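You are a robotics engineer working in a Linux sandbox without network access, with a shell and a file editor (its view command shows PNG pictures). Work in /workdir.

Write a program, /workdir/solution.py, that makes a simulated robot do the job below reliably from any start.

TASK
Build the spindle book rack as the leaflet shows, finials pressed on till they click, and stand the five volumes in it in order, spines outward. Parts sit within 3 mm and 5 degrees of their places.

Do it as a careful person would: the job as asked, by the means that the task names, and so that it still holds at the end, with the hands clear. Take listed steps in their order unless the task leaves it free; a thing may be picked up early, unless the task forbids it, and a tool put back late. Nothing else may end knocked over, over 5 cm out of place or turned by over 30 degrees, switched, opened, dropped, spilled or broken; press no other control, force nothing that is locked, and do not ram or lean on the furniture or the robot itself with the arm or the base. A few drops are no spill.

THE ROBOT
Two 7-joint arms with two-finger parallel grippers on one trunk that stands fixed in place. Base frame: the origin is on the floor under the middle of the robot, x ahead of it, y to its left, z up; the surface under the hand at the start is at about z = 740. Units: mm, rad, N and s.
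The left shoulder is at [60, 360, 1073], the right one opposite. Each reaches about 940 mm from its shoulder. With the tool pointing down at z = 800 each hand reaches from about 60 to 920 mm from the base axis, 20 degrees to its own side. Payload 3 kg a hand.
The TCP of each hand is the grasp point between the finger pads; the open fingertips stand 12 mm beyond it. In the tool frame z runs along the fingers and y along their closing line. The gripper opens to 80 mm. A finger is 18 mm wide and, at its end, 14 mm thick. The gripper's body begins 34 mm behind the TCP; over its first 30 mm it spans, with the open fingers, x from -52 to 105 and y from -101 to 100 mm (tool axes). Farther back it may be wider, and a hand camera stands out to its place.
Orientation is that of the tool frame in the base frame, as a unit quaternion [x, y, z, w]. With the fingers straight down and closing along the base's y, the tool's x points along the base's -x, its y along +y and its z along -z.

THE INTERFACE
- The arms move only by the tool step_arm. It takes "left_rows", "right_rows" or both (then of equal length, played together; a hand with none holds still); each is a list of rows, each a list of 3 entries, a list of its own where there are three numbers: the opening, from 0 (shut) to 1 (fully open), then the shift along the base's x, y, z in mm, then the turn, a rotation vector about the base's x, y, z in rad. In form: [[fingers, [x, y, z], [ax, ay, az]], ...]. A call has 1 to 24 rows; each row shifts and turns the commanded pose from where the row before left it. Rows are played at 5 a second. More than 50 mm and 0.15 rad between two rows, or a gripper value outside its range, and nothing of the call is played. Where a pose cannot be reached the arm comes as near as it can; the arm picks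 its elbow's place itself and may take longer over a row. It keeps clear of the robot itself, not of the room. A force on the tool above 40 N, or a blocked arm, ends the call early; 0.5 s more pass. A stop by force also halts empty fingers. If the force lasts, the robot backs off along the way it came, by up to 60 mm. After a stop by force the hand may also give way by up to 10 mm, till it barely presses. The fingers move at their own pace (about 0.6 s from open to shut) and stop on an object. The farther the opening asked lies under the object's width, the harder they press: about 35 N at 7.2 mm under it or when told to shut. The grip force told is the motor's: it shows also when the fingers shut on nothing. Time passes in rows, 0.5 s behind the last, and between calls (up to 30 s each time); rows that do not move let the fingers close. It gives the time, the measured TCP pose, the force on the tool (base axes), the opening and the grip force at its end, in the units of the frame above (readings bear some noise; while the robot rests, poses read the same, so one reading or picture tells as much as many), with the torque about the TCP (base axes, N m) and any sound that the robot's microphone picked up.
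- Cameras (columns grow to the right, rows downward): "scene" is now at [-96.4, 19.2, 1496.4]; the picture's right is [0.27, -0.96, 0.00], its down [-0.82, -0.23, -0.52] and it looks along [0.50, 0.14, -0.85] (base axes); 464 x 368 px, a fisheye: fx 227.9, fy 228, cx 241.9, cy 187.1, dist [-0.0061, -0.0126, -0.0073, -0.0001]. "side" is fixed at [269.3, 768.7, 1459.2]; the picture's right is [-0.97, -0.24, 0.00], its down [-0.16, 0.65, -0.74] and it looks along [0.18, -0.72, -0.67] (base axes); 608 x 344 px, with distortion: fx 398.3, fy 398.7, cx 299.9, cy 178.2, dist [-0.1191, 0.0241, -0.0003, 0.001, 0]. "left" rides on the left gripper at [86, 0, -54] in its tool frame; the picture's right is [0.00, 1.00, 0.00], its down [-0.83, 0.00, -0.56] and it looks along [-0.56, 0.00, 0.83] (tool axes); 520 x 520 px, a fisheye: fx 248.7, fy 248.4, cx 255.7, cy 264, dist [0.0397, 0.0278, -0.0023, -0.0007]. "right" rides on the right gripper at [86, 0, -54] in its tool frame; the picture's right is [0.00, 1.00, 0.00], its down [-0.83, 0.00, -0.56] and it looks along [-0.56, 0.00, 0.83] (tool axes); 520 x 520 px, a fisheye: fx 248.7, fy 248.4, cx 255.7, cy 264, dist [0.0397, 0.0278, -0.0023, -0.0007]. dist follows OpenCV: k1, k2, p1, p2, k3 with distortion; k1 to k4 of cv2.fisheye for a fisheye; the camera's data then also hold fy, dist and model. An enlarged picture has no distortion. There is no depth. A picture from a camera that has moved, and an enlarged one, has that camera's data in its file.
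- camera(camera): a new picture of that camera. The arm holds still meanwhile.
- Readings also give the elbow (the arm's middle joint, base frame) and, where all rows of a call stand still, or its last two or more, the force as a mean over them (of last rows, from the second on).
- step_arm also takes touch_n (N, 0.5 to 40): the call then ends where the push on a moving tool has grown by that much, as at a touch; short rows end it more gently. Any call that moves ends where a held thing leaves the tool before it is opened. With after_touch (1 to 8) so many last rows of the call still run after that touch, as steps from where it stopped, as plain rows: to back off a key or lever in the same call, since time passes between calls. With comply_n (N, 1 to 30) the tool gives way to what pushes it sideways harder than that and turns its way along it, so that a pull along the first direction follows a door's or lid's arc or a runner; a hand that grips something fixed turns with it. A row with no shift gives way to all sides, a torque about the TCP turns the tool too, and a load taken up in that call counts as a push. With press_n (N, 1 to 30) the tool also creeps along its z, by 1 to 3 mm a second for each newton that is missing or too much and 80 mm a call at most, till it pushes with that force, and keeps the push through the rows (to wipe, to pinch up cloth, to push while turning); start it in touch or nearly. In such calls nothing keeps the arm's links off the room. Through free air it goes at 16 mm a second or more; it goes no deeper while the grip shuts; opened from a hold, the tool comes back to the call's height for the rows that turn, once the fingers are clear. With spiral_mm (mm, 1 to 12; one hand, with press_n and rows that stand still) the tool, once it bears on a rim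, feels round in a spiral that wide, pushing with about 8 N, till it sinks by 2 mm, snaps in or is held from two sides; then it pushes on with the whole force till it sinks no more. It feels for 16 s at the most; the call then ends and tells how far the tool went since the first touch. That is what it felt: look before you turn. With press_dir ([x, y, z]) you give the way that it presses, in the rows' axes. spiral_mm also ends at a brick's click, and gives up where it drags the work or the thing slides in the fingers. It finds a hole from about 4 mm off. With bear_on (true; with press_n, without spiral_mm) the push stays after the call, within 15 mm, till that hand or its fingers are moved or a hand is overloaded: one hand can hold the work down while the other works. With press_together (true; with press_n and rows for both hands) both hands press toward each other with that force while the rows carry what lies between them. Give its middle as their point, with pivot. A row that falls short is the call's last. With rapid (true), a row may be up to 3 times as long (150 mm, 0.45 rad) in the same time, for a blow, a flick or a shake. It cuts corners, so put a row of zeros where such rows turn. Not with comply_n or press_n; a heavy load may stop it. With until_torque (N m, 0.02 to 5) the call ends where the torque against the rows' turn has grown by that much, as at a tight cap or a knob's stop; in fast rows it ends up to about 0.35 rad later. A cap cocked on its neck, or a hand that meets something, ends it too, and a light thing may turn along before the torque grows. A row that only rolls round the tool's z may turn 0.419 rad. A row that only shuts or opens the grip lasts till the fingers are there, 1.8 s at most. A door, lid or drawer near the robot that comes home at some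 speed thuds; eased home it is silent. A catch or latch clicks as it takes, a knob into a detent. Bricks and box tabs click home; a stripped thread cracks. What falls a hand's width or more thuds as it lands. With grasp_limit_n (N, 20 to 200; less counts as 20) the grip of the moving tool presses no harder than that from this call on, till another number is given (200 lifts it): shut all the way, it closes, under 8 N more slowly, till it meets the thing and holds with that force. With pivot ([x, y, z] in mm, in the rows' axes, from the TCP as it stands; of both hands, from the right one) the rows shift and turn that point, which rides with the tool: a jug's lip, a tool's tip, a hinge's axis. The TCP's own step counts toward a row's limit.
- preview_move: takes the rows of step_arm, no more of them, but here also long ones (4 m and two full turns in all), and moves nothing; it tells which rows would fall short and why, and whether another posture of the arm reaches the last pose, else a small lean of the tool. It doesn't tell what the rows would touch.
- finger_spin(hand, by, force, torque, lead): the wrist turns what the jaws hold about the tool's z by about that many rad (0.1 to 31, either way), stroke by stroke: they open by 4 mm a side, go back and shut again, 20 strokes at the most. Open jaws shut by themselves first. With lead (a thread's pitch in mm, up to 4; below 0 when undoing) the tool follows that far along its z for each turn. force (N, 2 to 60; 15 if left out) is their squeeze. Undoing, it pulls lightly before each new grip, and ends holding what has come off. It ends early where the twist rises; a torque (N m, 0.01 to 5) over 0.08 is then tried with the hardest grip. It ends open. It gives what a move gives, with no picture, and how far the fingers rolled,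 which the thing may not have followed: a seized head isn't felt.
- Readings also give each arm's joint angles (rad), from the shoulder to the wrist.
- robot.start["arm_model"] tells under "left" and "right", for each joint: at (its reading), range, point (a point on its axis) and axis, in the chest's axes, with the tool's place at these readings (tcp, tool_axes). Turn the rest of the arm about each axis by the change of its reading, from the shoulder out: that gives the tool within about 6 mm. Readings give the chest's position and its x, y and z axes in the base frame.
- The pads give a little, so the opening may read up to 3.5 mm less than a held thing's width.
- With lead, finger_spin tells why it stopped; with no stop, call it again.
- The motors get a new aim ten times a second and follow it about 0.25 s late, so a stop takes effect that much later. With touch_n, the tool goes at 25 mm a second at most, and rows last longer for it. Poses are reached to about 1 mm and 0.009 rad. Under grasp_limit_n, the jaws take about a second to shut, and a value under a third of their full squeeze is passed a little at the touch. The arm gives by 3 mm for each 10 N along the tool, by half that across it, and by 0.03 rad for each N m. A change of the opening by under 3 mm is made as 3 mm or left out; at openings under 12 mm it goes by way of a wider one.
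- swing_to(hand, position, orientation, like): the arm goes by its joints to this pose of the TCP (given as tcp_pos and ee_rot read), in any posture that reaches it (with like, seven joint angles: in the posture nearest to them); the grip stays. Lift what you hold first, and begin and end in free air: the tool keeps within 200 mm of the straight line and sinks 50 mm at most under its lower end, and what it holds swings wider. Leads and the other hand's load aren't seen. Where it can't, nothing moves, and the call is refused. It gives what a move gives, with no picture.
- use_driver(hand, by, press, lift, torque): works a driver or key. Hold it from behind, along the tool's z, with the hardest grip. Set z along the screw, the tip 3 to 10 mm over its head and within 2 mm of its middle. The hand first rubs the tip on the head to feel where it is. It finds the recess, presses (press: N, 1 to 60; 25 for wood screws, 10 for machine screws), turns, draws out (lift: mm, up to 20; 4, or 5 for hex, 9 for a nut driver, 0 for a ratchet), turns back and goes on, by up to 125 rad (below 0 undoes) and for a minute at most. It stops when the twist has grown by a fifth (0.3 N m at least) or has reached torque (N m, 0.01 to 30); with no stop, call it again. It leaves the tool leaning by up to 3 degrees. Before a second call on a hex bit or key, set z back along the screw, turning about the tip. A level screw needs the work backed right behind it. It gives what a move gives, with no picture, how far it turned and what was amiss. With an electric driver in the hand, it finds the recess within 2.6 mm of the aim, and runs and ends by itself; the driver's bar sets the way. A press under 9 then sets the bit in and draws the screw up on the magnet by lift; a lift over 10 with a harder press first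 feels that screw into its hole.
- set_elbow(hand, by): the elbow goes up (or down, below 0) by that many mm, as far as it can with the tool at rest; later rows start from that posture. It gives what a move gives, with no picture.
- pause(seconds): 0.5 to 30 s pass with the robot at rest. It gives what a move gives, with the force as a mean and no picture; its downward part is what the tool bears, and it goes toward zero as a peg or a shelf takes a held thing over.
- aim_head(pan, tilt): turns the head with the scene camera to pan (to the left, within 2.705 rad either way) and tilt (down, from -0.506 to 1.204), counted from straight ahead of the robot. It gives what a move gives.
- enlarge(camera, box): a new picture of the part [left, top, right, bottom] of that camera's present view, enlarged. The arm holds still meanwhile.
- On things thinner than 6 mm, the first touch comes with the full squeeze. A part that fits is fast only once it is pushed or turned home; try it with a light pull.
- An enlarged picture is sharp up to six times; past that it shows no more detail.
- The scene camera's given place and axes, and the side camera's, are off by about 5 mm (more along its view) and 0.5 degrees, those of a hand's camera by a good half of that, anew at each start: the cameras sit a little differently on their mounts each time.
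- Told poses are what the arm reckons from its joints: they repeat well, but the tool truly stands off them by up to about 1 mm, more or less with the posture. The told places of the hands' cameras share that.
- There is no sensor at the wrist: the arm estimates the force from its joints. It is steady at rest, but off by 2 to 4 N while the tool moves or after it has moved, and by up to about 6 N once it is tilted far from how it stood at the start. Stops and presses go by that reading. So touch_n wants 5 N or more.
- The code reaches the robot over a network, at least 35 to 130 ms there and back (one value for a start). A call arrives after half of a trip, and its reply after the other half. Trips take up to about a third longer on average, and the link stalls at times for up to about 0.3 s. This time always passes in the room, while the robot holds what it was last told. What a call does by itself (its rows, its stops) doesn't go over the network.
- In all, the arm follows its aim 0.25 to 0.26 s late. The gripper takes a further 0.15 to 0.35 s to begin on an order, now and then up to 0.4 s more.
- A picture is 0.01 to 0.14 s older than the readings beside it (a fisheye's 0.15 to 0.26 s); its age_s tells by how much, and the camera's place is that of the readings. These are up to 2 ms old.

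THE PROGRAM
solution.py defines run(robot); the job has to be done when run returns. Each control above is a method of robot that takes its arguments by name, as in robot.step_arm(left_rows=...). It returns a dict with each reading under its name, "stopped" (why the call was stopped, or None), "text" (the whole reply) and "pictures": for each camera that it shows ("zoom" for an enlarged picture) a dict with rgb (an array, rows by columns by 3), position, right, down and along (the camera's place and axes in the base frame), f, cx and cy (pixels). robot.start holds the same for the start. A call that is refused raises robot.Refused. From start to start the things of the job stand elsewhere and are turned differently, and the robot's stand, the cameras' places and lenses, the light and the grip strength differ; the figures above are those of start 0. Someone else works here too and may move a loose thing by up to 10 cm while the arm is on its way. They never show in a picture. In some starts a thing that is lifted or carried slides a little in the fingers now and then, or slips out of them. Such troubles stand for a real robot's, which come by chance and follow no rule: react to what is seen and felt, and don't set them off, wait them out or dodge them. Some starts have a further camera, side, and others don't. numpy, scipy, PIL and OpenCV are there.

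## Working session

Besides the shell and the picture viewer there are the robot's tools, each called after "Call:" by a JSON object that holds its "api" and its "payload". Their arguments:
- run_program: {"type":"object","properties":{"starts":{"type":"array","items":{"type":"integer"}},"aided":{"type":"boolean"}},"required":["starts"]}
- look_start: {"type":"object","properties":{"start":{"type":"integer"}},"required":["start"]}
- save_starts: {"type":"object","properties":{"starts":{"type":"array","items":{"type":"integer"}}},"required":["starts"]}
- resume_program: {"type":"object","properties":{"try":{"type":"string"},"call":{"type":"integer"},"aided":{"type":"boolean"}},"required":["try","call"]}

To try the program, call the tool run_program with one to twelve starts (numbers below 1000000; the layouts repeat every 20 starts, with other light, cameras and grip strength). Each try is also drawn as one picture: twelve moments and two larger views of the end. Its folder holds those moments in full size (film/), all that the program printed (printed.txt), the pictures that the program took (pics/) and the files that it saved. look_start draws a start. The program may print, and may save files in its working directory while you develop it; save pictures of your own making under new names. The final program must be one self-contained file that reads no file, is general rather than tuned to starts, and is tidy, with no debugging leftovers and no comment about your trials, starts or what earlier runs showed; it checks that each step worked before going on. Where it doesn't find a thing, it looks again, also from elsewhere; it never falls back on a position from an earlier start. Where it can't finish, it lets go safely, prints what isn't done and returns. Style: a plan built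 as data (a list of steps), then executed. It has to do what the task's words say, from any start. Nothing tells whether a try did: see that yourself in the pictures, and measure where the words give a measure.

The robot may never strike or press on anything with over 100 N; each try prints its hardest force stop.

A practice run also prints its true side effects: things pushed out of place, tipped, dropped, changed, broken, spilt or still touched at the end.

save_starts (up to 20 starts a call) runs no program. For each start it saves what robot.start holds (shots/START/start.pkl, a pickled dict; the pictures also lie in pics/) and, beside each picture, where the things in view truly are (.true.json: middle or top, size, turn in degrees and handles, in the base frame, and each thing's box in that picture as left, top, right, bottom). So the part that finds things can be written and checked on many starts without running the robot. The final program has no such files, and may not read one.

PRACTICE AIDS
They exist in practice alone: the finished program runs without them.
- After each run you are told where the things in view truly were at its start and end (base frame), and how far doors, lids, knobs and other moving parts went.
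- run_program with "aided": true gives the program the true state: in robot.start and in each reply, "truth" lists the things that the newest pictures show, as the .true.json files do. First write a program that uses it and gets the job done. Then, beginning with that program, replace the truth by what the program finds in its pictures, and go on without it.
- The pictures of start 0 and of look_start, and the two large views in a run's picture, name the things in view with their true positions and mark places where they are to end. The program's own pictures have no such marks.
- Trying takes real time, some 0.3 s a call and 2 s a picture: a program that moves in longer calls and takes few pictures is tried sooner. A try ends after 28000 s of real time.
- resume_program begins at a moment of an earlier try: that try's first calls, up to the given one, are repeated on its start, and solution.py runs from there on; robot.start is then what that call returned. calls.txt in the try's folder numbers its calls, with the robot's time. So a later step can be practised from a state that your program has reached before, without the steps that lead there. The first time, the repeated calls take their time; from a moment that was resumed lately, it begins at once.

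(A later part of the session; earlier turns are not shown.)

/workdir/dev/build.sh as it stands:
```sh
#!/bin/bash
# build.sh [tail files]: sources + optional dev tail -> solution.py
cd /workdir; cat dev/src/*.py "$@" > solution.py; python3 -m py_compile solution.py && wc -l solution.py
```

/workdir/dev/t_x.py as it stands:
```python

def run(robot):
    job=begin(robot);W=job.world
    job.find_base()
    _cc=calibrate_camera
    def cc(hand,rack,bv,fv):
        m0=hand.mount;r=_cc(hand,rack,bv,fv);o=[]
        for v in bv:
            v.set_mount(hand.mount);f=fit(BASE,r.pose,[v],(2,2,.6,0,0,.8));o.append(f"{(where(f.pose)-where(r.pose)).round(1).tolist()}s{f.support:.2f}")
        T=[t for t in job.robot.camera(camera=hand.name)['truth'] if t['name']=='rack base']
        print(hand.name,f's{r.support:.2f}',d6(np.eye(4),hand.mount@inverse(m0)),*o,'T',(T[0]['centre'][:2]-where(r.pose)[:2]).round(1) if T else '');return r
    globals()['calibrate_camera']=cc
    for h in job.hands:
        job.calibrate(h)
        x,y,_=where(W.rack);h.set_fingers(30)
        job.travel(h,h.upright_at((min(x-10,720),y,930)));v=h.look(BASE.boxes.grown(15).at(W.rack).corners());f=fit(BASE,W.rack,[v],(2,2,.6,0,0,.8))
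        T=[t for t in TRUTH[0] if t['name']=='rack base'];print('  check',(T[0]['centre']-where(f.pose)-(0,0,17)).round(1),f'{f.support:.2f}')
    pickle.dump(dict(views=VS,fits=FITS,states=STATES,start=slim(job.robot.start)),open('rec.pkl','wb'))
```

```bash
cd /workdir; cat dev/src/60_job.py
```

```text
# ---------------------------------------------------------------- doing the job

TRIES = 10


class Job:
    def __init__(self, robot):
        self.robot = robot
        self.hands = [Hand(robot, "right"), Hand(robot, "left")]
        self.world = World()

    # ------------------------------------------------------------ moving

    def straighten(self, hand):
        """Brings an arm whose elbow has strayed back into its usual posture, as far as there is room for that."""
        if hand.strays():
            hand.lift_elbow()
        if hand.strays():
            body, obstacles = hand.body(), self.world.obstacles(hand.load)
            up = shift(z=max(0.0, CLEAR_HEIGHTS[1] - body.lowest(hand.pose)))
            swing = up @ hand.kinematics.forward(np.linspace(hand.angles, hand.posture(), 12))[0]
            if body.gaps(swing, obstacles).min() > 30 and hand.reaches([up @ hand.pose]):
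                hand.line(up @ hand.pose)
                hand.swing_back()

    def move(self, hand, goal):
        """Brings the hand to goal by a free way."""
        front = self.world.leaflet[0, 3] if self.world.leaflet is not None else np.inf
        for legs in routes(hand, goal, self.world.obstacles(hand.load) + hand.other_arm, front):
            if len(legs) == 1 or hand.reaches(sum(legs, [])):
                break
        else:
            hand.give_up(goal, f"the {hand.name} hand finds no free way")
        stopped = (hand.play([pose for leg in legs[:-1] for pose in leg + leg[-1:]])
                   or distance(hand.pose, goal) + angle(hand.pose, goal) > 3 and not hand.feel_to(goal, 20, 12, 3))
        if stopped:
            hand.give_up(goal, f"the {hand.name} hand was stopped on its way", 5)

    def park(self, hand):
        if distance(hand.pose, hand.home) > 20:
            self.straighten(hand)
            self.move(hand, hand.home)
            self.straighten(hand)

    def travel(self, hand, goal):
        """Brings the hand to goal, with the other one out of its way."""
        self.park(self.hands[hand is self.hands[0]])
        self.straighten(hand)
        self.move(hand, goal)

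    def look_from(self, hand, x, y, z):
        self.travel(hand, hand.upright_at((x, y, z)))
        return hand.look()

    # ------------------------------------------------------------ looking round

    def find_base(self):
        hand = self.hands[0]
        for x, y in ((400, -40), (520, 60), (400, 200), (520, -200)):
            found = find_rack(self.world, [self.look_from(hand, x, y, 1080)], WHOLE_TABLE, 2.5)
            if found.support > SEEN:
                self.world.rack = found.pose
                return
        raise Trouble("the base is not to be seen")

    def calibrate(self, hand):
        x, y, _ = where(self.world.rack)
        station = hand.upright_at((min(x - 60, 620), y, 980))
        base_views, finger_views = [], []
        for roll, opening in ((0, 80), (-80, 24), (80, 52)):
            hand.set_fingers(opening)
            self.travel(hand, station @ turn(Z, roll))
            base_views.append(hand.look(BASE.boxes.grown(15).at(self.world.rack).corners()))
            finger_views.append((hand.look(fingers(hand.gap)[::3].grown(8).at(hand.pose).corners()), hand.gap))
        found = calibrate_camera(hand, self.world.rack, base_views, finger_views)
        if found.support < 0.65:
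            raise Trouble(f"the {hand.name} camera could not be calibrated")
        self.world.rack = found.pose

    def tour(self, hand):
        """Views of the hand's side of the table."""
        x, y, _ = where(self.world.rack)
        hand.set_fingers(80)
        stations = ([(-20, 20), (-130, 90), (-10, 260), (-240, 150)] if hand.side > 0 else
                    [(-20, -20), (-130, -90), (-10, -250), (-20, -440), (-200, -420), (-240, -150)])
        return [self.look_from(hand, x + dx, y + dy, 1000) for dx, dy in stations]

    def survey(self):
        world = self.world = World()
        self.find_base()
        tours = []
        for hand in self.hands:
            self.calibrate(hand)
            tours.append(self.tour(hand))
        right, left = tours
        for part in ("divider", "spindle"):
            world.things += [Thing(part, pose) for pose in find_holder(world, right, part)]
        world.things += name_volumes(world, left, find_holder(world, left, "volume"), table_tint(world, left))
        find_backdrop(world, right[:3] + left[:2])
        find_missing(world, right + left)
        find_spots(world, right + left, table_tint(world, right + left))

    def look_round(self):
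        """Checks all that is known of the loose parts, and looks for those that are missing."""
        world = self.world
        views = [view for hand in self.hands for view in self.tour(hand)]
        for thing in world.lying():
            if fit(thing.kind.shape, thing.pose, views, (1.5, 1.5, 1.5, 1, 1, 1), world.screens(thing)).support < GLIMPSED:
                world.lose(thing)
        find_missing(world, views)

    def views_of(self, boxes):
        """Enlarged views of what lies in these boxes, from several sides."""
        x, y, _ = boxes.middle()
        hand, views = self.hands[bool(y > self.world.rack[1, 3])], []
        hand.set_fingers(80)
        for dx, dy in ((-60, 0), (30, -110), (90, 0), (30, 110)):
            with contextlib.suppress(Trouble):
                self.travel(hand, hand.upright_at((min(x + dx, self.world.leaflet[0, 3] - 70), y + dy, 1010)))
                views.append(hand.look(boxes.corners()))
        if len(views) < 2:
            raise Trouble("the hand does not get a view")
        return views

    def examine_rails(self):
        """Finds out which way round each loose short rail lies."""
        for thing in self.world.loose("short rail"):
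            if not thing.examined:
                found = match_short_rail(thing.pose, self.views_of(thing.boxes.grown(12)), self.world.screens(thing))
                self.confirm(thing, found)
                thing.examined = True

    def confirm(self, thing, found):
        """Takes a thing to lie as it was found, unless it is not to be seen there."""
        if found.support < (GLIMPSED if self.world.over_rack(thing) else SEEN):
            self.world.lose(thing)
            raise Trouble(f"the {thing.part} is not where it was")
        thing.pose = found.pose

    def search(self, lost, reach):
        """Looks for a lost part within reach of where it was, and makes sure of it from close by."""
        world, shape = self.world, lost.kind.shape
        low, high = around(shift(*lost.boxes.middle()), reach)
        views = self.views_of(Boxes.spanning((low[0], high[0], low[1], high[1], TABLE, TABLE + 90)))
        for match in find_fallen(world, views, lost.kind, (low, high))[:3]:
            if match.support > 0.3:
                close = self.views_of(shape.boxes.grown(12).at(match.pose))
                found = best(match_fallen(shape, match.pose, close, world.screens(), doubt) for doubt in (0.3, 1))
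                if found.support > GLIMPSED and world.holds_up(shape.boxes, found.pose, 4):
                    return world.add(lost.part, found.pose)

    def recover(self, count):
        """Gets the hands clear after a trouble, and finds out how things stand."""
        world = self.world
        for hand in self.hands:
            if hand.load and not hand.grips():
                hand.load.pose = hand.load_pose()
                world.lose(hand.load)
                hand.load = None
            if not hand.load and hand.opening == 0:
                hand.set_fingers(hand.gap + TAKE_PLAY)
            if hand.body().gaps(hand.pose, world.obstacles(hand.load))[0] < 10:
                hand.rise(LOOK_RISE)
        if len(world.spots) and not any(hand.load for hand in self.hands):
            for thing in world.lost[::-1]:
                if world.missing(thing.part):
                    self.search(thing, 110 + 40 * (count % 3))
            if any(map(world.missing, KINDS)):
                self.look_round()
            world.lost = [thing for thing in world.lost if world.missing(thing.part)]

    def attempt(self, step, *arguments):
        """Does a step of the plan; after a trouble it takes stock and tries again."""
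        for hand in self.hands:
            hand.setbacks.clear()
        for count in range(1, TRIES + 1):
            for hand in self.hands:
                hand.clearance = np.interp(count, (3, 7), (2, -1))
            try:
                if count > 1:
                    self.recover(count - 2)
                return step(self, *arguments)
            except (Trouble, self.robot.Refused):
                if count == TRIES:
                    raise

    # ------------------------------------------------------------ taking and leaving

    def sight(self, hand, thing):
        """Measures a thing from close by."""
        shape, screens = thing.kind.shape, self.world.screens(thing)
        views = [hand.look(thing.boxes.grown(12).corners())]
        rolls = shape is FINIAL and thing.pose[2, 2] < 0.7
        self.confirm(thing, match_finial(thing.pose, views, screens) if rolls else match_resting(shape, thing.pose, views, screens))

    def approach(self, thing, way, opening):
        """Brings the hand close over a thing, and gives the way's tool pose for where the thing is then seen."""
        hand, planned = way.hand, thing.pose
        hand.set_fingers(opening)
        self.travel(hand, above(way.tool, LOOK_RISE))
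        self.sight(hand, thing)
        tool = thing.pose @ inverse(planned) @ way.tool
        if distance(tool, way.tool) > 5 or angle(tool, way.tool) > 12:
            raise Trouble(f"the {thing.part} lies otherwise than it did")
        hand.line(above(tool, 25))
        return tool

    def grasp(self, thing, way):
        """Shuts the jaws on a thing where it stands."""
        hand, thing.pose = way.hand, way.target
        tool = self.approach(thing, way, way.grip.width + TAKE_PLAY)
        if not hand.feel_to(tool, 8, 8, 2):
            hand.give_up(tool, f"the fingers met something on their way to the {thing.part}", 3)
        hand.width = way.grip.width
        hand.set_fingers(0)
        if not hand.grips():
            hand.give_up(tool, f"the jaws missed the {thing.part}", 3)

    def take(self, thing, way):
        hand = way.hand
        self.grasp(thing, way)
        held = inverse(hand.pose) @ thing.pose
        centre = (inverse(hand.pose) @ thing.pose @ way.grip.pose)[1, 3]
        hand.load, hand.held = thing, shift(y=-centre) @ held
        hand.source = Way(0.0, hand, tool=hand.pose, target=thing.pose)
        if hand.line(above(hand.pose, 25), 8) or not hand.grips():
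            raise Trouble(f"the {thing.part} did not come along")

    def let_go(self, hand):
        thing = hand.load
        thing.pose, hand.load = hand.load_pose(), None
        hand.set_fingers(hand.width + LEAVE_PLAY)
        hand.rise(max(LOOK_RISE, thing.boxes.corners()[:, 2].max() + 10 - fingers(hand.gap).lowest(hand.pose)))
        return thing

    def set_down(self, way):
        hand = way.hand
        self.travel(hand, shift(z=25) @ way.tool)
        hand.look()
        hand.line(shift(z=-1) @ way.target @ inverse(hand.held), 4, touch_n=6)
        thing = self.let_go(hand)
        thing.pose = way.target
        self.sight(hand, thing)

    def relocate(self, thing, take, leave):
        self.take(thing, take)
        self.set_down(leave)

    def empty_hands(self):
        for hand in self.hands:
            if hand.load:
                self.set_down(hand.source)

    # ------------------------------------------------------------ the rack

    def measure_rack(self, views, about=np.eye(4), enough=0.33):
        """Fits the rack to the views, most closely at the pose about in its own frame; gives whether it is there."""
        world = self.world
        firm = [seat for seat in SEATS if seat not in VOLUME_SEATS]
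        start = shift(z=TABLE - world.rack[2, 3]) @ world.rack @ about
        found = fit(world.rack_shape(firm).at(inverse(about)), start, views, (2, 2, 0.6, 0, 0, 0.8),
                    world.screens(BASE, *map(world.seated, firm)))
        if found.support > enough:
            world.move_rack(found.pose @ inverse(about))
        return found.support > enough

    def watch_rack(self, hand):
        """Looks whether the rack stands where it stood, and else for where it has gone."""
        world, before = self.world, self.world.rack
        views = [hand.look()]
        if not self.measure_rack(views, enough=SEEN):
            found = find_rack(world, views, around(before, 130))
            for dx, dy in ((-130, 0), (-40, 100), (-40, -100)):
                if found.support < (GLIMPSED if distance(found.pose, before) < 5 else SEEN):
                    views.append(self.look_from(hand, *where(before)[:2] + (dx, dy), 1080))
                    found = find_rack(world, views, around(before, 130))
            if found.support < GLIMPSED:
                raise Trouble("the rack is not to be seen")
            world.move_rack(found.pose)
        return len(views) == 1 and distance(before, world.rack) < 5 and angle(before, world.rack) < 2

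    def draw_rack(self, goal):
        world = self.world
        way = way_to_draw(world, self.hands, goal)
        if way.cost == np.inf:
            raise Trouble("there is no room for the fingers behind the base")
        hand, hook = way.hand, inverse(world.rack) @ way.tool
        hand.set_fingers(80)
        self.travel(hand, shift(z=100) @ way.tool)
        if not self.watch_rack(hand):
            raise Trouble("the rack is not where it was")
        self.move(hand, shift(z=25) @ world.rack @ hook)
        if not hand.feel_to(world.rack @ hook, 5, 8, 4):
            raise Trouble("the fingers met something behind the base")
        tools = rack_path(world.rack, shift(-HOOK_PLAY - 6) @ goal) @ hook
        hand.play(list(tools), touch_n=35)
        world.move_rack(shift(HOOK_PLAY + 5) @ flat(*where(hand.pose @ inverse(hook))[:2], TABLE, heading(goal)))
        hand.line(shift(HOOK_PLAY + 2) @ hand.pose)
        hand.rise(100)
        self.watch_rack(hand)

    def push(self, thing, way):
        """Pushes a thing over the table with the fingers behind it."""
        hand, motion = way.hand, way.target @ inverse(thing.pose)
        tool = self.approach(thing, way, way.grip.width)
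        if not hand.feel_to(tool, 3, 6, 2.5):
            hand.give_up(tool, f"the fingers did not get behind the {thing.part}", 3)
        start = hand.pose
        hand.line(motion @ start, 8, touch_n=15)
        thing.pose = shift(*where(hand.pose)[:2] - where(start)[:2]) @ thing.pose
        hand.rise(LOOK_RISE)
        self.sight(hand, thing)

    def put_within_reach(self, thing, later, seat):
        """Moves a thing such that, in the later world, it can be taken to this seat; gives whether that was done."""
        world = self.world
        if not can_take(world, self.hands, thing):
            way = way_to_push(world, self.hands, thing)
            if way.cost < np.inf:
                self.push(thing, way)
        take, leave = detour(world, later, self.hands, thing, seat)
        if take.cost < np.inf:
            self.relocate(thing, take, leave)
        return take.cost < np.inf

    def clear(self, goal):
        """Moves the loose parts that the rack will run into on its way to goal, or hide there."""
        world = self.world
        for thing in 2 * world.lying():
            seat = first_seat(world, thing)
            later = world.before(seat, goal, thing)
            in_path = BASE.boxes.gaps(rack_path(world.rack, goal), thing.boxes).min() < 10
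            now, then = (take_costs(some, self.hands, thing, [thing.pose])[0] for some in (world, later))
            if in_path or then >= max(8, now + 2):
                self.put_within_reach(thing, later, seat)

    def make_room(self):
        """Sees to it that the hands will have room at every seat and every loose part."""
        self.empty_hands()
        self.examine_rails()
        for _ in range(4):
            goal = roomy_pose(self.world, self.hands)
            self.clear(goal)
            if distance(goal, self.world.rack) < 1:
                return
            self.draw_rack(goal)

    # ------------------------------------------------------------ fitting the parts

    def fetch(self, seat):
        """Takes a part for this seat, first of all one that lies on the rack, and gives the hand that holds it."""
        world = self.world
        self.examine_rails()
        things = [thing for thing in world.loose(seat.part) if world.over_rack(thing)]
        if not things and not shortlist(lambda hand: ways_to_seat(world, hand, seat), self.hands):
            self.make_room()
        things = things or world.loose(seat.part)
        if not things:
            raise Trouble(f"no {seat.part} is to be seen")
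        for _ in range(5):
            way, thing = min(((direct_way(world, self.hands, thing, seat), thing) for thing in things),
                             key=lambda pair: pair[0].cost)
            if way.cost < np.inf:
                self.take(thing, way)
                return way.hand
            if not any(self.put_within_reach(thing, world, seat) for thing in things):
                break
        raise Trouble(f"the {seat.part} cannot be got at")

    def bring(self, hand, seat):
        """Carries the load to above its seat, and gives the way to let it down."""
        world, thing = self.world, hand.load
        for _ in range(3):
            way = cheapest(ways_to_seat(world, hand, seat, thing, [Grip(inverse(hand.held), hand.width)]))
            if way.cost == np.inf:
                self.empty_hands()
                raise Trouble(f"there is no room for the hand at the {seat.name}")
            way.target = inverse(world.rack) @ way.target
            height = max(CLEAR_HEIGHTS[seat in VOLUME_SEATS] - hand.body().lowest(way.tool), thing.kind.mouth + 25)
            self.travel(hand, shift(z=height) @ way.tool)
            if self.watch_rack(hand):
                return way
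        raise Trouble("the rack does not stay in its place")

    def over(self, hand, way, height):
        """The tool's pose that holds the load that far over its seat."""
        return shift(z=height) @ self.world.rack @ way.target @ inverse(hand.held)

    def misplacement(self, hand, way):
        """The load's pose, counted from its seat."""
        return inverse(self.world.rack @ way.target) @ hand.load_pose()

    def look_at_mouth(self, hand, way):
        kind = hand.load.kind
        return hand.look(kind.shape.boxes.grown(14).at(self.world.rack @ way.target @ shift(z=kind.mouth)).corners())

    def measure_pin(self, views, seat):
        """Shifts the rack to where the views show the pin of this finial's seat; gives whether they do."""
        world = self.world
        found = fit(PIN, world.rack @ seat.pose, views, (2.5, 2.5, 1, 0, 0, 0))
        if found.support > GLIMPSED:
            world.move_rack(found.pose @ inverse(seat.pose))
        return found.support > GLIMPSED

    def aim(self, hand, seat, way):
        """Brings the load squarely over the mouth of its seat."""
        world, mouth = self.world, hand.load.kind.mouth
        self.move(hand, self.over(hand, way, mouth + 16))
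        sides = []
        if seat in RAIL_SEATS + FINIAL_SEATS:
            for aside in (-25, 25):
                pose = self.over(hand, way, mouth + 16) @ shift(y=aside)
                if hand.body().gaps(pose, world.obstacles(hand.load))[0] > 6:
                    hand.line(pose)
                    sides.append(self.look_at_mouth(hand, way))
            hand.line(self.over(hand, way, mouth + 16))
        for height in (8, 5, 5):
            views = sides + [self.look_at_mouth(hand, way)]
            if not (self.measure_pin(views, seat) if seat in FINIAL_SEATS else self.measure_rack(views, seat.pose)):
                raise Trouble("the rack is not where it was")
            error = self.misplacement(hand, way)
            if height == 5 and length(error[:2, 3]) < 0.8 and angle(error, np.eye(4)) < 1.2:
                break
            hand.line(self.over(hand, way, mouth + height))

    def insert(self, hand, way):
        """Feels the load into its seat, and gives whether it went in. A rail may tip in the jaws instead. A short one
        is drawn to the front on its way down, for its shoulder to get past the back rail."""
        kind = hand.load.kind
        drawn = shift(*-1.5 * self.world.rack[:3, 1] * (kind.shape is SHORT_RAIL))
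        for aside in ((0, 0), (1.5, 0), (-1.5, 0), (0, 1.5), (0, -1.5)):
            target = shift(*aside) @ self.over(hand, way, 0)
            hand.line(shift(z=kind.mouth + 2) @ target)
            hand.line(shift(z=way.release) @ drawn @ target, 4, touch_n=14)
            if kind.shape in (LONG_RAIL, SHORT_RAIL):
                self.look_at_mouth(hand, way)
            error = self.misplacement(hand, way)
            if error[2, 3] < max(0.6 * kind.mouth, way.release + 3) and angle(error, np.eye(4)) < 3.5:
                return True
        return False

    def shelve(self, hand, way):
        """Feels a volume into its bay and lets it down, leaning it so that the finger gets past the volume to its left."""
        mouth = hand.load.kind.mouth
        for aside in (0, 2, -2, 4, -4):
            place = self.world.rack @ way.target @ shift(aside)
            hand.line(place @ shift(z=mouth + 2) @ inverse(hand.held))
            if not hand.line(place @ shift(z=26) @ inverse(hand.held), 4, touch_n=10):
                break
            hand.rise(5)
        else:
            return False
        for lean in (1, 2):
            tool = place @ shift(-0.4 * lean) @ turn(Y, lean) @ inverse(hand.held)
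            hand.line(shift(z=24) @ tool)
            hand.line(shift(z=0.5) @ tool, 4, touch_n=8)
            if hand.pose[2, 3] - tool[2, 3] < 5:
                break
        return True

    def push_on(self, hand, way):
        """Feels a finial onto its pin, along the camera's line of sight, and pushes it home; gives whether it went on."""
        mouth, target = hand.load.kind.mouth, self.over(hand, way, 0)
        sight = unit(np.cross(target[:3, 1], Z))
        for off in (0, 1.3, -1.3, 2.6, -2.6, 3.9, -3.9):
            tool = shift(*off * sight) @ target
            hand.line(shift(z=mouth + 3) @ tool)
            hand.line(tool, 2, touch_n=7)
            if hand.pose[2, 3] - target[2, 3] < 3.2:
                hand.line(shift(z=-11) @ tool, 1.5, touch_n=28)
                return True
            hand.rise(target[2, 3] + mouth + 3 - hand.pose[2, 3])
        return False

    def inspect(self, hand, seat):
        """The pose of the part in this seat, counted from its place; None if it is not seen there."""
        world, thing = self.world, self.world.seated(seat)
        view = hand.look(thing.kind.shape.boxes.grown(25).at(thing.pose).corners())
        self.measure_rack([view], seat.pose)
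        if seat in VOLUME_SEATS:
            found = fit(thing.kind.shape, thing.pose, [view], (1.5, 3, 1, 0.5, 1.5, 1), world.screens(thing))
        else:
            found = refit(thing.kind.shape, thing.pose, [view], (1.5, 3, 3, 3, 3, 1), [shift(z=z) for z in (0, 6, 12)],
                          world.screens(thing))
        return inverse(thing.pose) @ found.pose if found.support > GLIMPSED else None

    def place(self, seat):
        """Puts a part into this seat, and gives whether it is seen to sit right."""
        hand = next((hand for hand in self.hands if hand.load), None) or self.fetch(seat)
        clicks = hand.clicks
        lower = self.push_on if seat in FINIAL_SEATS else self.shelve if seat in VOLUME_SEATS else self.insert
        for _ in range(2):
            way = self.bring(hand, seat)
            self.aim(hand, seat, way)
            if lower(hand, way):
                break
            hand.rise(20)
        else:
            self.empty_hands()
            raise Trouble(f"the {seat.name} does not go in")
        thing = self.let_go(hand)
        thing.seat, thing.pose = seat, self.world.rack @ seat.pose
        return seat.holds(self.inspect(hand, seat)) and (seat not in FINIAL_SEATS or hand.clicks > clicks)

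    def press(self, seat):
        """Presses a part home with the shut fingers, and gives how it is then seen or felt to sit."""
        world, thing = self.world, self.world.seated(seat)
        way = way_to_press(world, self.hands, thing)
        if way.cost == np.inf:
            raise Trouble(f"there is no room to press on the {seat.name}")
        hand, tool = way.hand, inverse(world.rack) @ way.tool
        hand.set_fingers(0)
        self.travel(hand, shift(z=LOOK_RISE) @ way.tool)
        self.watch_rack(hand)
        self.move(hand, shift(z=LOOK_RISE) @ world.rack @ tool)
        self.inspect(hand, seat)
        tool = world.rack @ tool
        hand.line(shift(z=20) @ tool)
        hand.line(shift(z=-14) @ tool, 2, touch_n=32 if seat in FINIAL_SEATS else 12)
        felt = shift(z=hand.pose[2, 3] - tool[2, 3])
        hand.line(shift(z=LOOK_RISE) @ tool)
        seen = self.inspect(hand, seat)
        return felt if (seen is None or seat in FINIAL_SEATS) and seat.holds(felt) else seen

    def install(self, seat):
        """Sees to it that this seat has its part, and that the part sits right."""
        world = self.world
        if not world.seated(seat) and self.place(seat):
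            return
        thing, error = world.seated(seat), self.press(seat)
        if error is None:
            world.lose(thing)
            raise Trouble(f"the {seat.name} is not in its place")
        if not seat.holds(error):
            if seat not in FINIAL_SEATS or length(error[:2, 3]) > 7:  # pulling at a finial on its pin would wreck the rack
                thing.seat, thing.pose, thing.examined = None, thing.pose @ error, False
            raise Trouble(f"the {seat.name} does not sit right")

    def withdraw(self):
        self.empty_hands()
        for hand in self.hands:
            self.park(hand)

    def abandon(self):
        """Puts any load back, or else down on what lies under it, and takes the hands away."""
        with contextlib.suppress(Trouble, self.robot.Refused):
            self.attempt(Job.withdraw)
        for hand in self.hands:
            with contextlib.suppress(Trouble, self.robot.Refused):
                if hand.load:
                    hand.line(shift(z=TABLE - hand.body().lowest(hand.pose)) @ hand.pose, 5, touch_n=6)
                    self.let_go(hand)
```

```bash
cd /workdir; cat dev/src/70_run.py dev/dbg.py dev/t_main.py dev/t_go.py; tail -30 solution.py | head -5
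```

```text
# ---------------------------------------------------------------- the plan

PLAN = [
    ("find the parts", Job.survey),
    ("make room for the hands", Job.make_room),
    *[(f"fit {seat.name}", Job.install, seat) for seat in SEATS],
    ("take the hands away", Job.withdraw),
]


def run(robot):
    job = Job(robot)
    for done, (name, *step) in enumerate(PLAN):
        try:
            job.attempt(*step)
        except (Trouble, robot.Refused) as trouble:
            job.abandon()
            print(f"Could not {name}: {trouble}.")
            print("Not done:", ", ".join(name for name, *_ in PLAN[done:]))
            return
    print("The rack is built and the five volumes stand in it.")

# ---- dev instrumentation
import pickle,time,traceback,sys
np.set_printoptions(precision=1,suppress=True,linewidth=170)
LOG=open('log.txt','w')
def log(*a): print(*a,file=LOG,flush=True)
def ps(P): return f'({P[0,3]:.1f},{P[1,3]:.1f},{P[2,3]:.1f}|{heading(P):.1f})'
def d6(A,B):
    E=inverse(A)@B;return f'd{where(E).round(1).tolist()} r{np.degrees(rotvec(E[:3,:3])).round(1).tolist()}'
NC=[0];TRUTH=[None]
class Spy:
    def __init__(s,r): s.r=r;s.start=r.start;s.Refused=r.Refused
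    def __getattr__(s,k):
        f=getattr(s.r,k)
        def g(**kw):
            NC[0]+=1;r=f(**kw)
            if r.get('truth'):TRUTH[0]=r['truth']
            for p in (r.get('pictures') or {}).values(): p['call']=NC[0]
            opts={a:b for a,b in kw.items() if not a.endswith('rows') and a not in('box','camera')}
            if r.get('stopped') or 'heard' in r['text'] or 'press_n' in kw: log(f'   #{NC[0]}',k,opts,'STOP',r.get('stopped'),'SOUND',r.get('heard'),r['text'][r['text'].find('heard'):][:40] if 'heard' in r['text'] else '')
            return r
        return g

# ---- dev main
import base64,zlib
def dump_state(job):
    W=job.world
    return dict(call=NC[0],rack=W.rack,leaflet=W.leaflet,things=[(t.part,t.pose,SEATS.index(t.seat) if t.seat else None) for t in W.things],spots=W.spots,
      holders=[(b.poses,b.halves) for b in (W.holders.boxes,W.holders.cores)],hedges=W.holders.edges,backdrop=(W.backdrop.poses,W.backdrop.halves),
      hands=[dict(mount=h.mount,width=h.width,opening=h.opening,held=h.held,load=W.things.index(h.load) if h.load else None) for h in job.hands],
      extra={k:v for k,v in W.__dict__.items() if k not in('rack','leaflet','things','spots','holders','backdrop','lost')})
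def slim(st):
    st={k:v for k,v in st.items() if k not in('text','truth')};st['pictures']={k:{**p,'rgb':np.zeros_like(p['rgb'])} for k,p in st['pictures'].items()};return st
def restore(job,s):
    W=job.world;W.rack=s['rack'];W.leaflet=s['leaflet'];W.spots=s['spots'];W.backdrop=Boxes(*s['backdrop']);W.__dict__.update(s['extra'])
    W.holders=Shape(Boxes(*s['holders'][0]),s['hedges'],cores=Boxes(*s['holders'][1]))
    W.things=[Thing(p,P,None if k is None else SEATS[k]) for p,P,k in s['things']]
    for h,d in zip(job.hands,s['hands']):
        h.width=d.get('width',0);h.mount,h.opening,h.held=d['mount'],d['opening'],d['held'];h.load=None if d['load'] is None else W.things[d['load']]
    NC[0]=s['call']
def short(a):
    if isinstance(a,(Hand,Seat)):return a.name
    if isinstance(a,Thing):return a.part+ps(a.pose)
    if isinstance(a,Way):
        if a.hand is None:return 'NOWAY'
        _,yaw,lean=a.hand.kinematics.split(a.tool);return f'Way[{a.hand.name} c{a.cost:.1f} {where(a.tool).round().tolist()} yaw{yaw:.0f} lean{np.degrees(lean).round().tolist()[:2]} rel{a.release}]'
    if isinstance(a,np.ndarray) and a.shape==(4,4):return ps(a)
    if isinstance(a,Match):return f'M{ps(a.pose)} s{a.support:.2f}'
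    if isinstance(a,(float,np.floating)):return f'{a:.2f}'
    if isinstance(a,(int,str,bool,np.bool_)) or a is None:return str(a)
    if isinstance(a,tuple):return '('+','.join(map(short,a))+')'
    if isinstance(a,list) and a and isinstance(a[0],Match):return ' '.join(short(m)+f't{np.degrees(np.arccos(m.pose[2,2])):.0f}' for m in a[:3])
    return '.'
DEPTH=[0];VS=[];FITS=[];STATES=[]
def trace(owner,name,after=None):
    f=getattr(owner,name) if owner else globals()[name]
    def g(*a,**k):
        log(' '*DEPTH[0]+f'#{NC[0]} {name}',*[short(x) for x in a if short(x)!='.']);DEPTH[0]+=1;t=time.process_time()
        try: r=f(*a,**k)
        except Trouble as e: log(' '*DEPTH[0]+f'!! {e}');raise
        finally: DEPTH[0]-=1
        t=time.process_time()-t
        if r is not None or after: log(' '*DEPTH[0]+f' ->',short(r),after(r,*a) if after else '',f'({t:.0f}s)' if t>3 and not owner else '')
        return r
    setattr(owner,name,g) if owner else globals().__setitem__(name,g)
def instrument():
    _look=Hand.look
    def look(self,points=None):
        v=_look(self,points);VS.append(dict(pic={**v.lens,'rgb':None},pose=v.pose,bp=v.blinds.poses,bh=v.blinds.halves,call=v.call,tool=v.tool,gap=self.gap,hand=self.name,png=cv2.imencode('.jpg',v.lens['rgb'],[1,97])[1].tobytes()));return v
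    Hand.look=look
    _play=Hand.play
    def play(self,poses,**o):
        a0=self.angles;r=_play(self,poses,**o)
        if poses and not r and (distance(self.pose,poses[-1])>4 or angle(self.pose,poses[-1])>2.5) and not o:
            log(f'   #{NC[0]} OFF',self.name,d6(poses[-1],self.pose),'q',[round(float(x),2) for x in self.angles],'plan',[round(float(x),2) for x in self.kinematics.solve(poses[-1])[0][0]],self.reply['text'][:150].replace('\n',' '))
        return r
    Hand.play=play
    def wrapq(n):
        f=getattr(Hand,n)
        def g(self):
            a=self.angles;P=self.pose;f(self);log(f'   #{NC[0]} {n}',self.name,ps(P),'q',a.round(1).tolist()[:3],'->',self.angles.round(1).tolist()[:3],'plan',self.posture().round(1).tolist()[:3],f'{distance(P,self.pose):.1f}')
        setattr(Hand,n,g)
    wrapq('lift_elbow');wrapq('swing_back')
    _vi=View.__init__
    def vi(self,*a):_vi(self,*a);self.call=NC[0]
    View.__init__=vi
    _fit=fit;_best=best
    def fit2(shape,pose,views,spread,screens=Boxes()):
        m=_fit(shape,pose,views,spread,screens);m.rec=(shape,pose,views,screens)
        if sys._getframe(1).f_code.co_name not in('<genexpr>','<listcomp>','measure_load','refit','match_fallen','match_resting'): note(m,sys._getframe(1).f_code.co_name)
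        return m
    def best2(ms):
        m=_best(ms)
        if hasattr(m,'rec'):note(m,sys._getframe(1).f_code.co_name)
        return m
    def note(m,who):
        shape,pose,views,screens=m.rec
        if len(views)<3 or who in('measure_pin','measure_rack','search'): log(' '*DEPTH[0]+f'{who[-7:]} @{views[-1].call} s{m.support:.2f}',d6(pose,m.pose))
        v=views[-1];e=moved(shape.outline(apply(inverse(m.pose),v.eye)),m.pose);e=e[v.covers(e[:,0])&~(v.blinds+screens).hide(e[:,0],v.eye)]
        FITS.append((v.call,who,m.support,v.project(e[:,0]).astype(np.float32),e[:,5].any(1)))
    _mr=match_resting
    def match_resting2(shape,pose,views,screens):
        m=_mr(shape,pose,views,screens);m.rec=(shape,pose,views,screens);note(m,'resting');return m
    globals()['match_resting']=match_resting2
    _mf=match_fallen
    def match_fallen2(shape,pose,views,screens,*a):
        m=_mf(shape,pose,views,screens,*a);m.rec=(shape,pose,views,screens);return m
    globals()['match_fallen']=match_fallen2
    _rf=refit
    def refit2(shape,pose,views,spread,starts,screens=Boxes()):
        m=_rf(shape,pose,views,spread,starts,screens)
        if sys._getframe(1).f_code.co_name!='measure_load':m.rec=(shape,pose,views,screens);note(m,'inspect')
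        return m
    globals()['refit']=refit2
    globals()['fit']=fit2;globals()['best']=best2
    def tdiff(name,shape,P):
        c=(shape.boxes.at(P).corners().max(0)+shape.boxes.at(P).corners().min(0))/2
        ts=[t for t in TRUTH[0] or [] if t['name']==name]
        if not ts:return ''
        t=min(ts,key=lambda t:length(t['centre']-c))
        return f"T{(t['centre']-c).round(1).tolist()} y{wrap(t['yaw']-heading(P),90):.0f} t{t['tilt']}"
    def after(owner,name,g):
        f=getattr(owner,name)
        def h(*a,**k):
            r=f(*a,**k);x=g(*a)
            if x:LOG.seek(LOG.tell()-1);log('',x)
            return r
        setattr(owner,name,h)
    _ml=Hand.measure_load
    def ml(h,v):
        old=h.held;_ml(h,v);shape=h.load.kind.shape
        m=_fit(shape,h.load_pose(),[v],(.01,)*6);m.rec=(shape,h.pose@old,[v],Boxes());note(m,'load')
    Hand.measure_load=ml
    after(Hand,'measure_load',lambda h,*a:tdiff(h.load.part,h.load.kind.shape,h.load_pose()))
    after(Job,'measure_rack',lambda j,*a:tdiff('rack base',BASE,j.world.rack))
    after(Job,'inspect',lambda j,h,seat:tdiff(seat.part,KINDS[seat.part].shape,j.world.rack@seat.pose))
    for n in TRACED:
        if hasattr(Job,n):trace(Job,n,(lambda r,job,hand,*a:f'F{hand.force.round(1).tolist()} gap{hand.gap}') if n in('insert','shelve','push_on') else (lambda r,job,th,way,*a:f'gap{way.hand.gap}') if n=='grasp' else None)
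        elif n in globals():trace(None,n)
TRACED='press shelve set_down push_on survey draw_rack make_room install relocate grasp bring aim insert inspect watch_rack roomy_pose detour press_home recover search find_fallen look_round check slide push tamp'.split()
def begin(robot):
    instrument();spy=Spy(robot);R=globals().get('RESUME')
    if R:
        R=pickle.loads(zlib.decompress(base64.b64decode(R)));now=spy.start;spy.start=R['start']
    job=Job(spy)
    if R:
        restore(job,R['state'])
        for h in job.hands:h.read(now)
    return job
def mark(job,name):
    if job.world.rack is not None: STATES.append((name,dump_state(job)))
def finish(job):
    mark(job,'end')
    vs=VS
    pickle.dump(dict(views=vs,fits=FITS,states=STATES,start=slim(job.robot.start)),open('rec.pkl','wb'))
def verdict(job):
    T=job.robot.camera(camera='scene').get('truth') or [];b=[t for t in T if t['name']=='rack base']
    if not b:return
    B=flat(*b[0]['centre'][:2],TABLE,heading(job.world.rack)+wrap(b[0]['yaw']-heading(job.world.rack),180));out=[]
    for s in SEATS:
        c=apply(B@s.pose,KINDS[s.part].shape.boxes.middle())+(B[:3,1]*-.7 if s in VOLUME_SEATS else 0);ts=[t for t in T if t['name']==s.part]
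        if ts:
            t=min(ts,key=lambda t:length(t['centre']-c));e=length(t['centre']-c)
            log('FINAL',s.name,(B[:3,:3].T@(t['centre']-c)).round(1).tolist(),t['tilt'])
            if e>2.8 or t['tilt']>2:out.append(f"{s.name}:{(B[:3,:3].T@(t['centre']-c)).round(1).tolist()}t{t['tilt']}")
    import resource
    print('off:',*out[:4],len(out),'clicks',sum(h.clicks for h in job.hands),resource.getrusage(0).ru_maxrss//1024,'MB')

def run(robot):
    job=begin(robot);t=time.time()
    steps=[('survey',Job.survey),('room',Job.make_room)]+[(s.name,Job.install,s) for s in SEATS]+[('withdraw',Job.withdraw)]
    try:
        for name,*f in steps:
            if name==globals().get('UNTIL'):break
            if globals().get('FROM') and name!=FROM and not STATES: continue
            mark(job,name);job.attempt(*f)
    except Exception: log(traceback.format_exc());print(name,traceback.format_exc().split('\n')[-2][-70:])
    finish(job);verdict(job)
def verdict(job):
    T=job.robot.camera(camera='scene').get('truth') or [];b=[t for t in T if t['name']=='rack base']
    if not b:return
    B=flat(*b[0]['centre'][:2],TABLE,heading(job.world.rack)+wrap(b[0]['yaw']-heading(job.world.rack),180));out=[]
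    for s in SEATS:
```

```bash
cd /workdir; dev/build.sh dev/dbg.py dev/t_main.py dev/t_x.py; tail -22 solution.py | cut -c1-120 | head -5; cat dev/src/32_fit.py; grep -n "def calibrate_camera" -A45 dev/src/52_survey.py
```

```text
2352 solution.py
            log('FINAL',s.name,(B[:3,:3].T@(t['centre']-c)).round(1).tolist(),t['tilt'])
            if e>2.8 or t['tilt']>2:out.append(f"{s.name}:{(B[:3,:3].T@(t['centre']-c)).round(1).tolist()}t{t['tilt']}")
    import resource
    print('off:',*out[:4],len(out),'clicks',sum(h.clicks for h in job.hands),resource.getrusage(0).ru_maxrss//1024,'MB')

def edge_steps(view, spots, normals, contrasts, reach, keep=6):
    """The strongest steps in colour across each edge: how far out they lie (pixels) and their weights."""
    half = int(np.clip(reach.max(), 6, 70))
    offsets = np.arange(-half - 2, half + 3)
    line = spots[:, None] + offsets[:, None] * normals[:, None]
    along = normals[:, None, ::-1] * (1, -1)
    colours = np.mean([view.sample(line + aside * along) for aside in (-2, 0, 2)], 0)
    steps = colours[:, :-2] - colours[:, 2:]
    size = length(steps * (1, 2, 2))
    known = contrasts.any(1)[:, None]
    score = np.where(known, np.maximum(np.einsum("nki,ni->nk", steps, contrasts), 0) + 0.25 * size, 0.6 * size)
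    before, peak, after = score[:, :-2], score[:, 1:-1], score[:, 2:]
    places = offsets[2:-2] + np.clip(0.5 * (before - after) / np.minimum(before - 2 * peak + after, -1e-6), -0.5, 0.5)
    weights = peak ** 2 / (peak ** 2 + 0.09 ** 2) * (0.6 + 0.4 * np.minimum(peak / 0.4, 1))
    weights *= (peak >= before) & (peak > after) & (np.abs(places) < reach[:, None])
    order = np.argsort(-weights, 1)[:, :keep]
    return np.take_along_axis(places, order, 1), np.take_along_axis(weights, order, 1)


def gather(staging, guess, spread):
    """For every edge that shows: how the unknowns move it, the steps found near it, and how big a mm is there."""
    sightings = staging(guess * spread)
    nudged = [staging((guess + 0.01 * e) * spread) for e in np.eye(len(spread))]
    found = []
    for k, (view, shape, pose, screens) in enumerate(sightings):
        edges = shape.outline(where(inverse(pose)))
        local = moved(edges, pose)
        points = apply(view.pose, local[:, 0])
        shown = view.covers(points) & ~screens.hide(points, view.eye)
        shown &= length(np.cross(local[:, 1], unit(local[:, 0]))) > 0.25
        if shown.sum() >= 4:
            edges, local = edges[shown], local[shown]
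            spots = pixels(view.lens, local[:, 0])
            normals = unit(pixels(view.lens, local[:, 0] + 0.1 * local[:, 1]) - spots)[:, ::-1] * (1, -1)
            outward = pixels(view.lens, local[:, 0] + 0.1 * local[:, 2]) - spots
            normals *= np.where((normals * outward).sum(1) < 0, -1, 1)[:, None]
            slopes = np.stack([((pixels(view.lens, apply(other[k][2], edges[:, 0])) - spots) * normals).sum(1) * 100
                               for other in nudged], 1)
            found.append((view, spots, normals, edges[:, 5], slopes, view.lens["f"] / length(local[:, 0])))
    return found


def adjust(staging, spread):
    """The unknowns that best lay the staged shapes' edges on the pictures, and the share of the edges that are then
    met. staging(unknowns) lists (view, shape, its pose in the camera's frame, what may hide it);
    spread tells how far each unknown is likely to lie from 0."""
    guess, support = np.zeros(len(spread)), 0.0
    for width, tries in ((1.0, 700), (0.25, 60)):
        found = gather(staging, guess, spread)
        if not found:
            break
        steps = [edge_steps(view, spots, normals, contrasts, 2.6 * width * length(slopes) + 4)
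                 for view, spots, normals, contrasts, slopes, _ in found]
        places, weights = (np.concatenate(part).astype(np.float32) for part in zip(*steps))
        contrasts, slopes, scales = (np.concatenate([f[k] for f in found]) for k in (3, 4, 5))
        fine = np.maximum(0.7, 0.3 * scales)
        trust = min(0.5, 40 * len(found) / len(places))

        def meet(changes, blur):
            misses = places - (changes @ slopes.T).astype(np.float32)[..., None]
            return misses, weights * np.exp(-0.5 * (misses / blur[:, None].astype(np.float32)) ** 2)

        def merit(changes, blur):
            met = meet(changes, blur)[1].max(-1)
            return trust * np.log(met + 0.15).sum(1) - 0.5 * ((guess + changes) ** 2).sum(1)

        changes = np.random.default_rng(0).normal(0, width, (tries, len(spread))) * (np.arange(tries) > 0)[:, None]
        rough = np.hypot(fine, 0.2 * width * length(slopes))
        changes = changes[np.argsort(-merit(changes, rough))[:8]]
        for share in (1, 1, 0.7, 0.7, 0.45, 0.45, 0.25, 0.25, 0.1, 0.1, 0, 0, 0):
            blur = fine + share * (rough - fine)
            misses, met = meet(changes, blur)
            met = trust * met / (met.sum(-1, keepdims=True) + 0.15) / blur[:, None] ** 2
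            system = np.einsum("sn,ni,nj->sij", met.sum(-1), slopes, slopes, optimize=True) + np.eye(len(spread))
            changes += np.linalg.solve(system, ((met * misses).sum(-1) @ slopes - guess - changes)[..., None])[..., 0]
        change = changes[np.argmax(merit(changes, fine))]
        guess = guess + change
        known = contrasts.any(1)
        support = float(meet(change[None], 2 * fine)[1].max(-1)[0, known].sum() / max(known.sum(), 12))
    return guess * spread, support


SEEN, GLIMPSED = 0.55, 0.4  # the support from which on a shape counts as found, and as being where it should be


@dataclass
class Match:
    """A pose for a shape, and the share of its edges that the pictures bear out."""
    pose: np.ndarray
    support: float


def best(matches):
    return max(matches, key=lambda match: match.support, default=Match(np.eye(4), 0.0))


def ranked(matches):
    return sorted(matches, key=lambda match: -match.support)


def fit(shape, pose, views, spread, screens=Boxes()):
    """Moves a shape onto what the views show. spread holds its doubt: mm along, and degrees about, its own axes."""
    spread = np.r_[spread[:3], np.radians(spread[3:])]
    free = np.eye(6)[spread > 0]
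    cameras = [(view, inverse(view.pose) @ pose, view.blinds + screens) for view in views]

    def staging(unknowns):
        change = nudge(unknowns @ free)
        return [(view, shape, seen @ change, hiding) for view, seen, hiding in cameras]

    unknowns, support = adjust(staging, spread[spread > 0])
    return Match(pose @ nudge(unknowns @ free), support)


def refit(shape, pose, views, spread, starts, screens=Boxes()):
    """Fits a shape that is most likely still at this pose, but may have moved: about as far as one of the starts."""
    steady = fit(shape, pose, views, np.minimum(spread, (0.8, 0.8, 0.8, 0.4, 0.4, 0.4)), screens)
    shifted = max((fit(shape, pose @ start, views, spread, screens) for start in starts),
                  key=lambda match: match.support - (distance(match.pose, pose) + angle(match.pose, pose) / 2) / 200)
    return shifted if shifted.support > steady.support + 0.04 else steady


21:def calibrate_camera(hand, rack, base_views, finger_views):
22-    """Finds where the hand's camera truly sits, from how it shows the finger pads, and the base as the wrist rolls."""
23-    mount = hand.mount
24-
25-    def pads(error):
26-        return [(view, PADS[side], inverse(error @ mount) @ shift(y=side * gap / 2), Boxes())
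27-                for view, gap in finger_views for side in (-1, 1)]
28-
29-    def staging(unknowns):
30-        change, base = nudge(unknowns[:6]) @ error, rack @ flat(*unknowns[6:])
31-        return pads(change) + [(view, BASE, inverse(view.tool @ change @ mount) @ base, view.blinds) for view in base_views]
32-
33-    error = shift(*adjust(lambda unknowns: pads(shift(*unknowns)), np.full(3, 3.5))[0])
34-    base_views[0].set_mount(error @ mount)
35-    rack = best(fit(BASE, rack @ turned, base_views[:1], (5, 5, 1.5, 0, 0, 1.5)) for turned in HALF_TURNS).pose
36-    for doubt in (1.0, 0.4):
37-        unknowns, support = adjust(staging, doubt * np.r_[[0.7] * 3, [0.006] * 3, 1.5, 1.5, 0.7, 0.4])
38-        error, rack = nudge(unknowns[:6]) @ error, rack @ flat(*unknowns[6:])
39-    hand.mount = error @ mount
40-    return Match(flat(*where(rack)[:2], TABLE, heading(rack)), support)
41-
42-
43-def find_backdrop(world, views):
44-    """The leaflet behind the rack and the wall behind the leaflet."""
45-    x, y, _ = where(world.rack)
46-    leaflet = best(fit(LEAFLET, shift(x + dx, y + dy, TABLE), views[:2], (12, 12, 0, 0, 0, 1), world.screens())
47-                   for dx in range(70, 260, 30) for dy in range(-120, 121, 30))
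48-    leaflet = fit(LEAFLET, leaflet.pose, views, (4, 4, 0.5, 0, 0, 1), world.screens())
49-    if leaflet.support < SEEN:
50-        raise Trouble("the leaflet is not to be seen")
51-    wall = fit(WALL, leaflet.pose, views, (1.5, 0, 0, 0, 0, 0), world.screens())
52-    world.leaflet, world.backdrop = leaflet.pose, LEAFLET.boxes.at(leaflet.pose) + WALL.boxes.at(wall.pose)
53-
54-
55-def find_holder(world, views, name):
56-    """Adds a holder to the world, and gives the poses of the parts in it."""
57-    holder, part, places = HOLDERS[name]
58-    shape = sum((part.at(place) for place in places), holder)
59-    found = best(fit(shape, match.pose, views, (3, 3, 0, 0, 0, 2), world.screens())
60-                 for match in scan(shape, views, *WHOLE_TABLE, 360 if name == "volume" else 180, 3))
61-    if found.support < 0.4:
62-        raise Trouble(f"the {name}s are not to be seen")
63-    world.holders += holder.at(found.pose)
64-    world.places[name] = [found.pose @ place for place in places]
65-    return world.places[name]
66-
```

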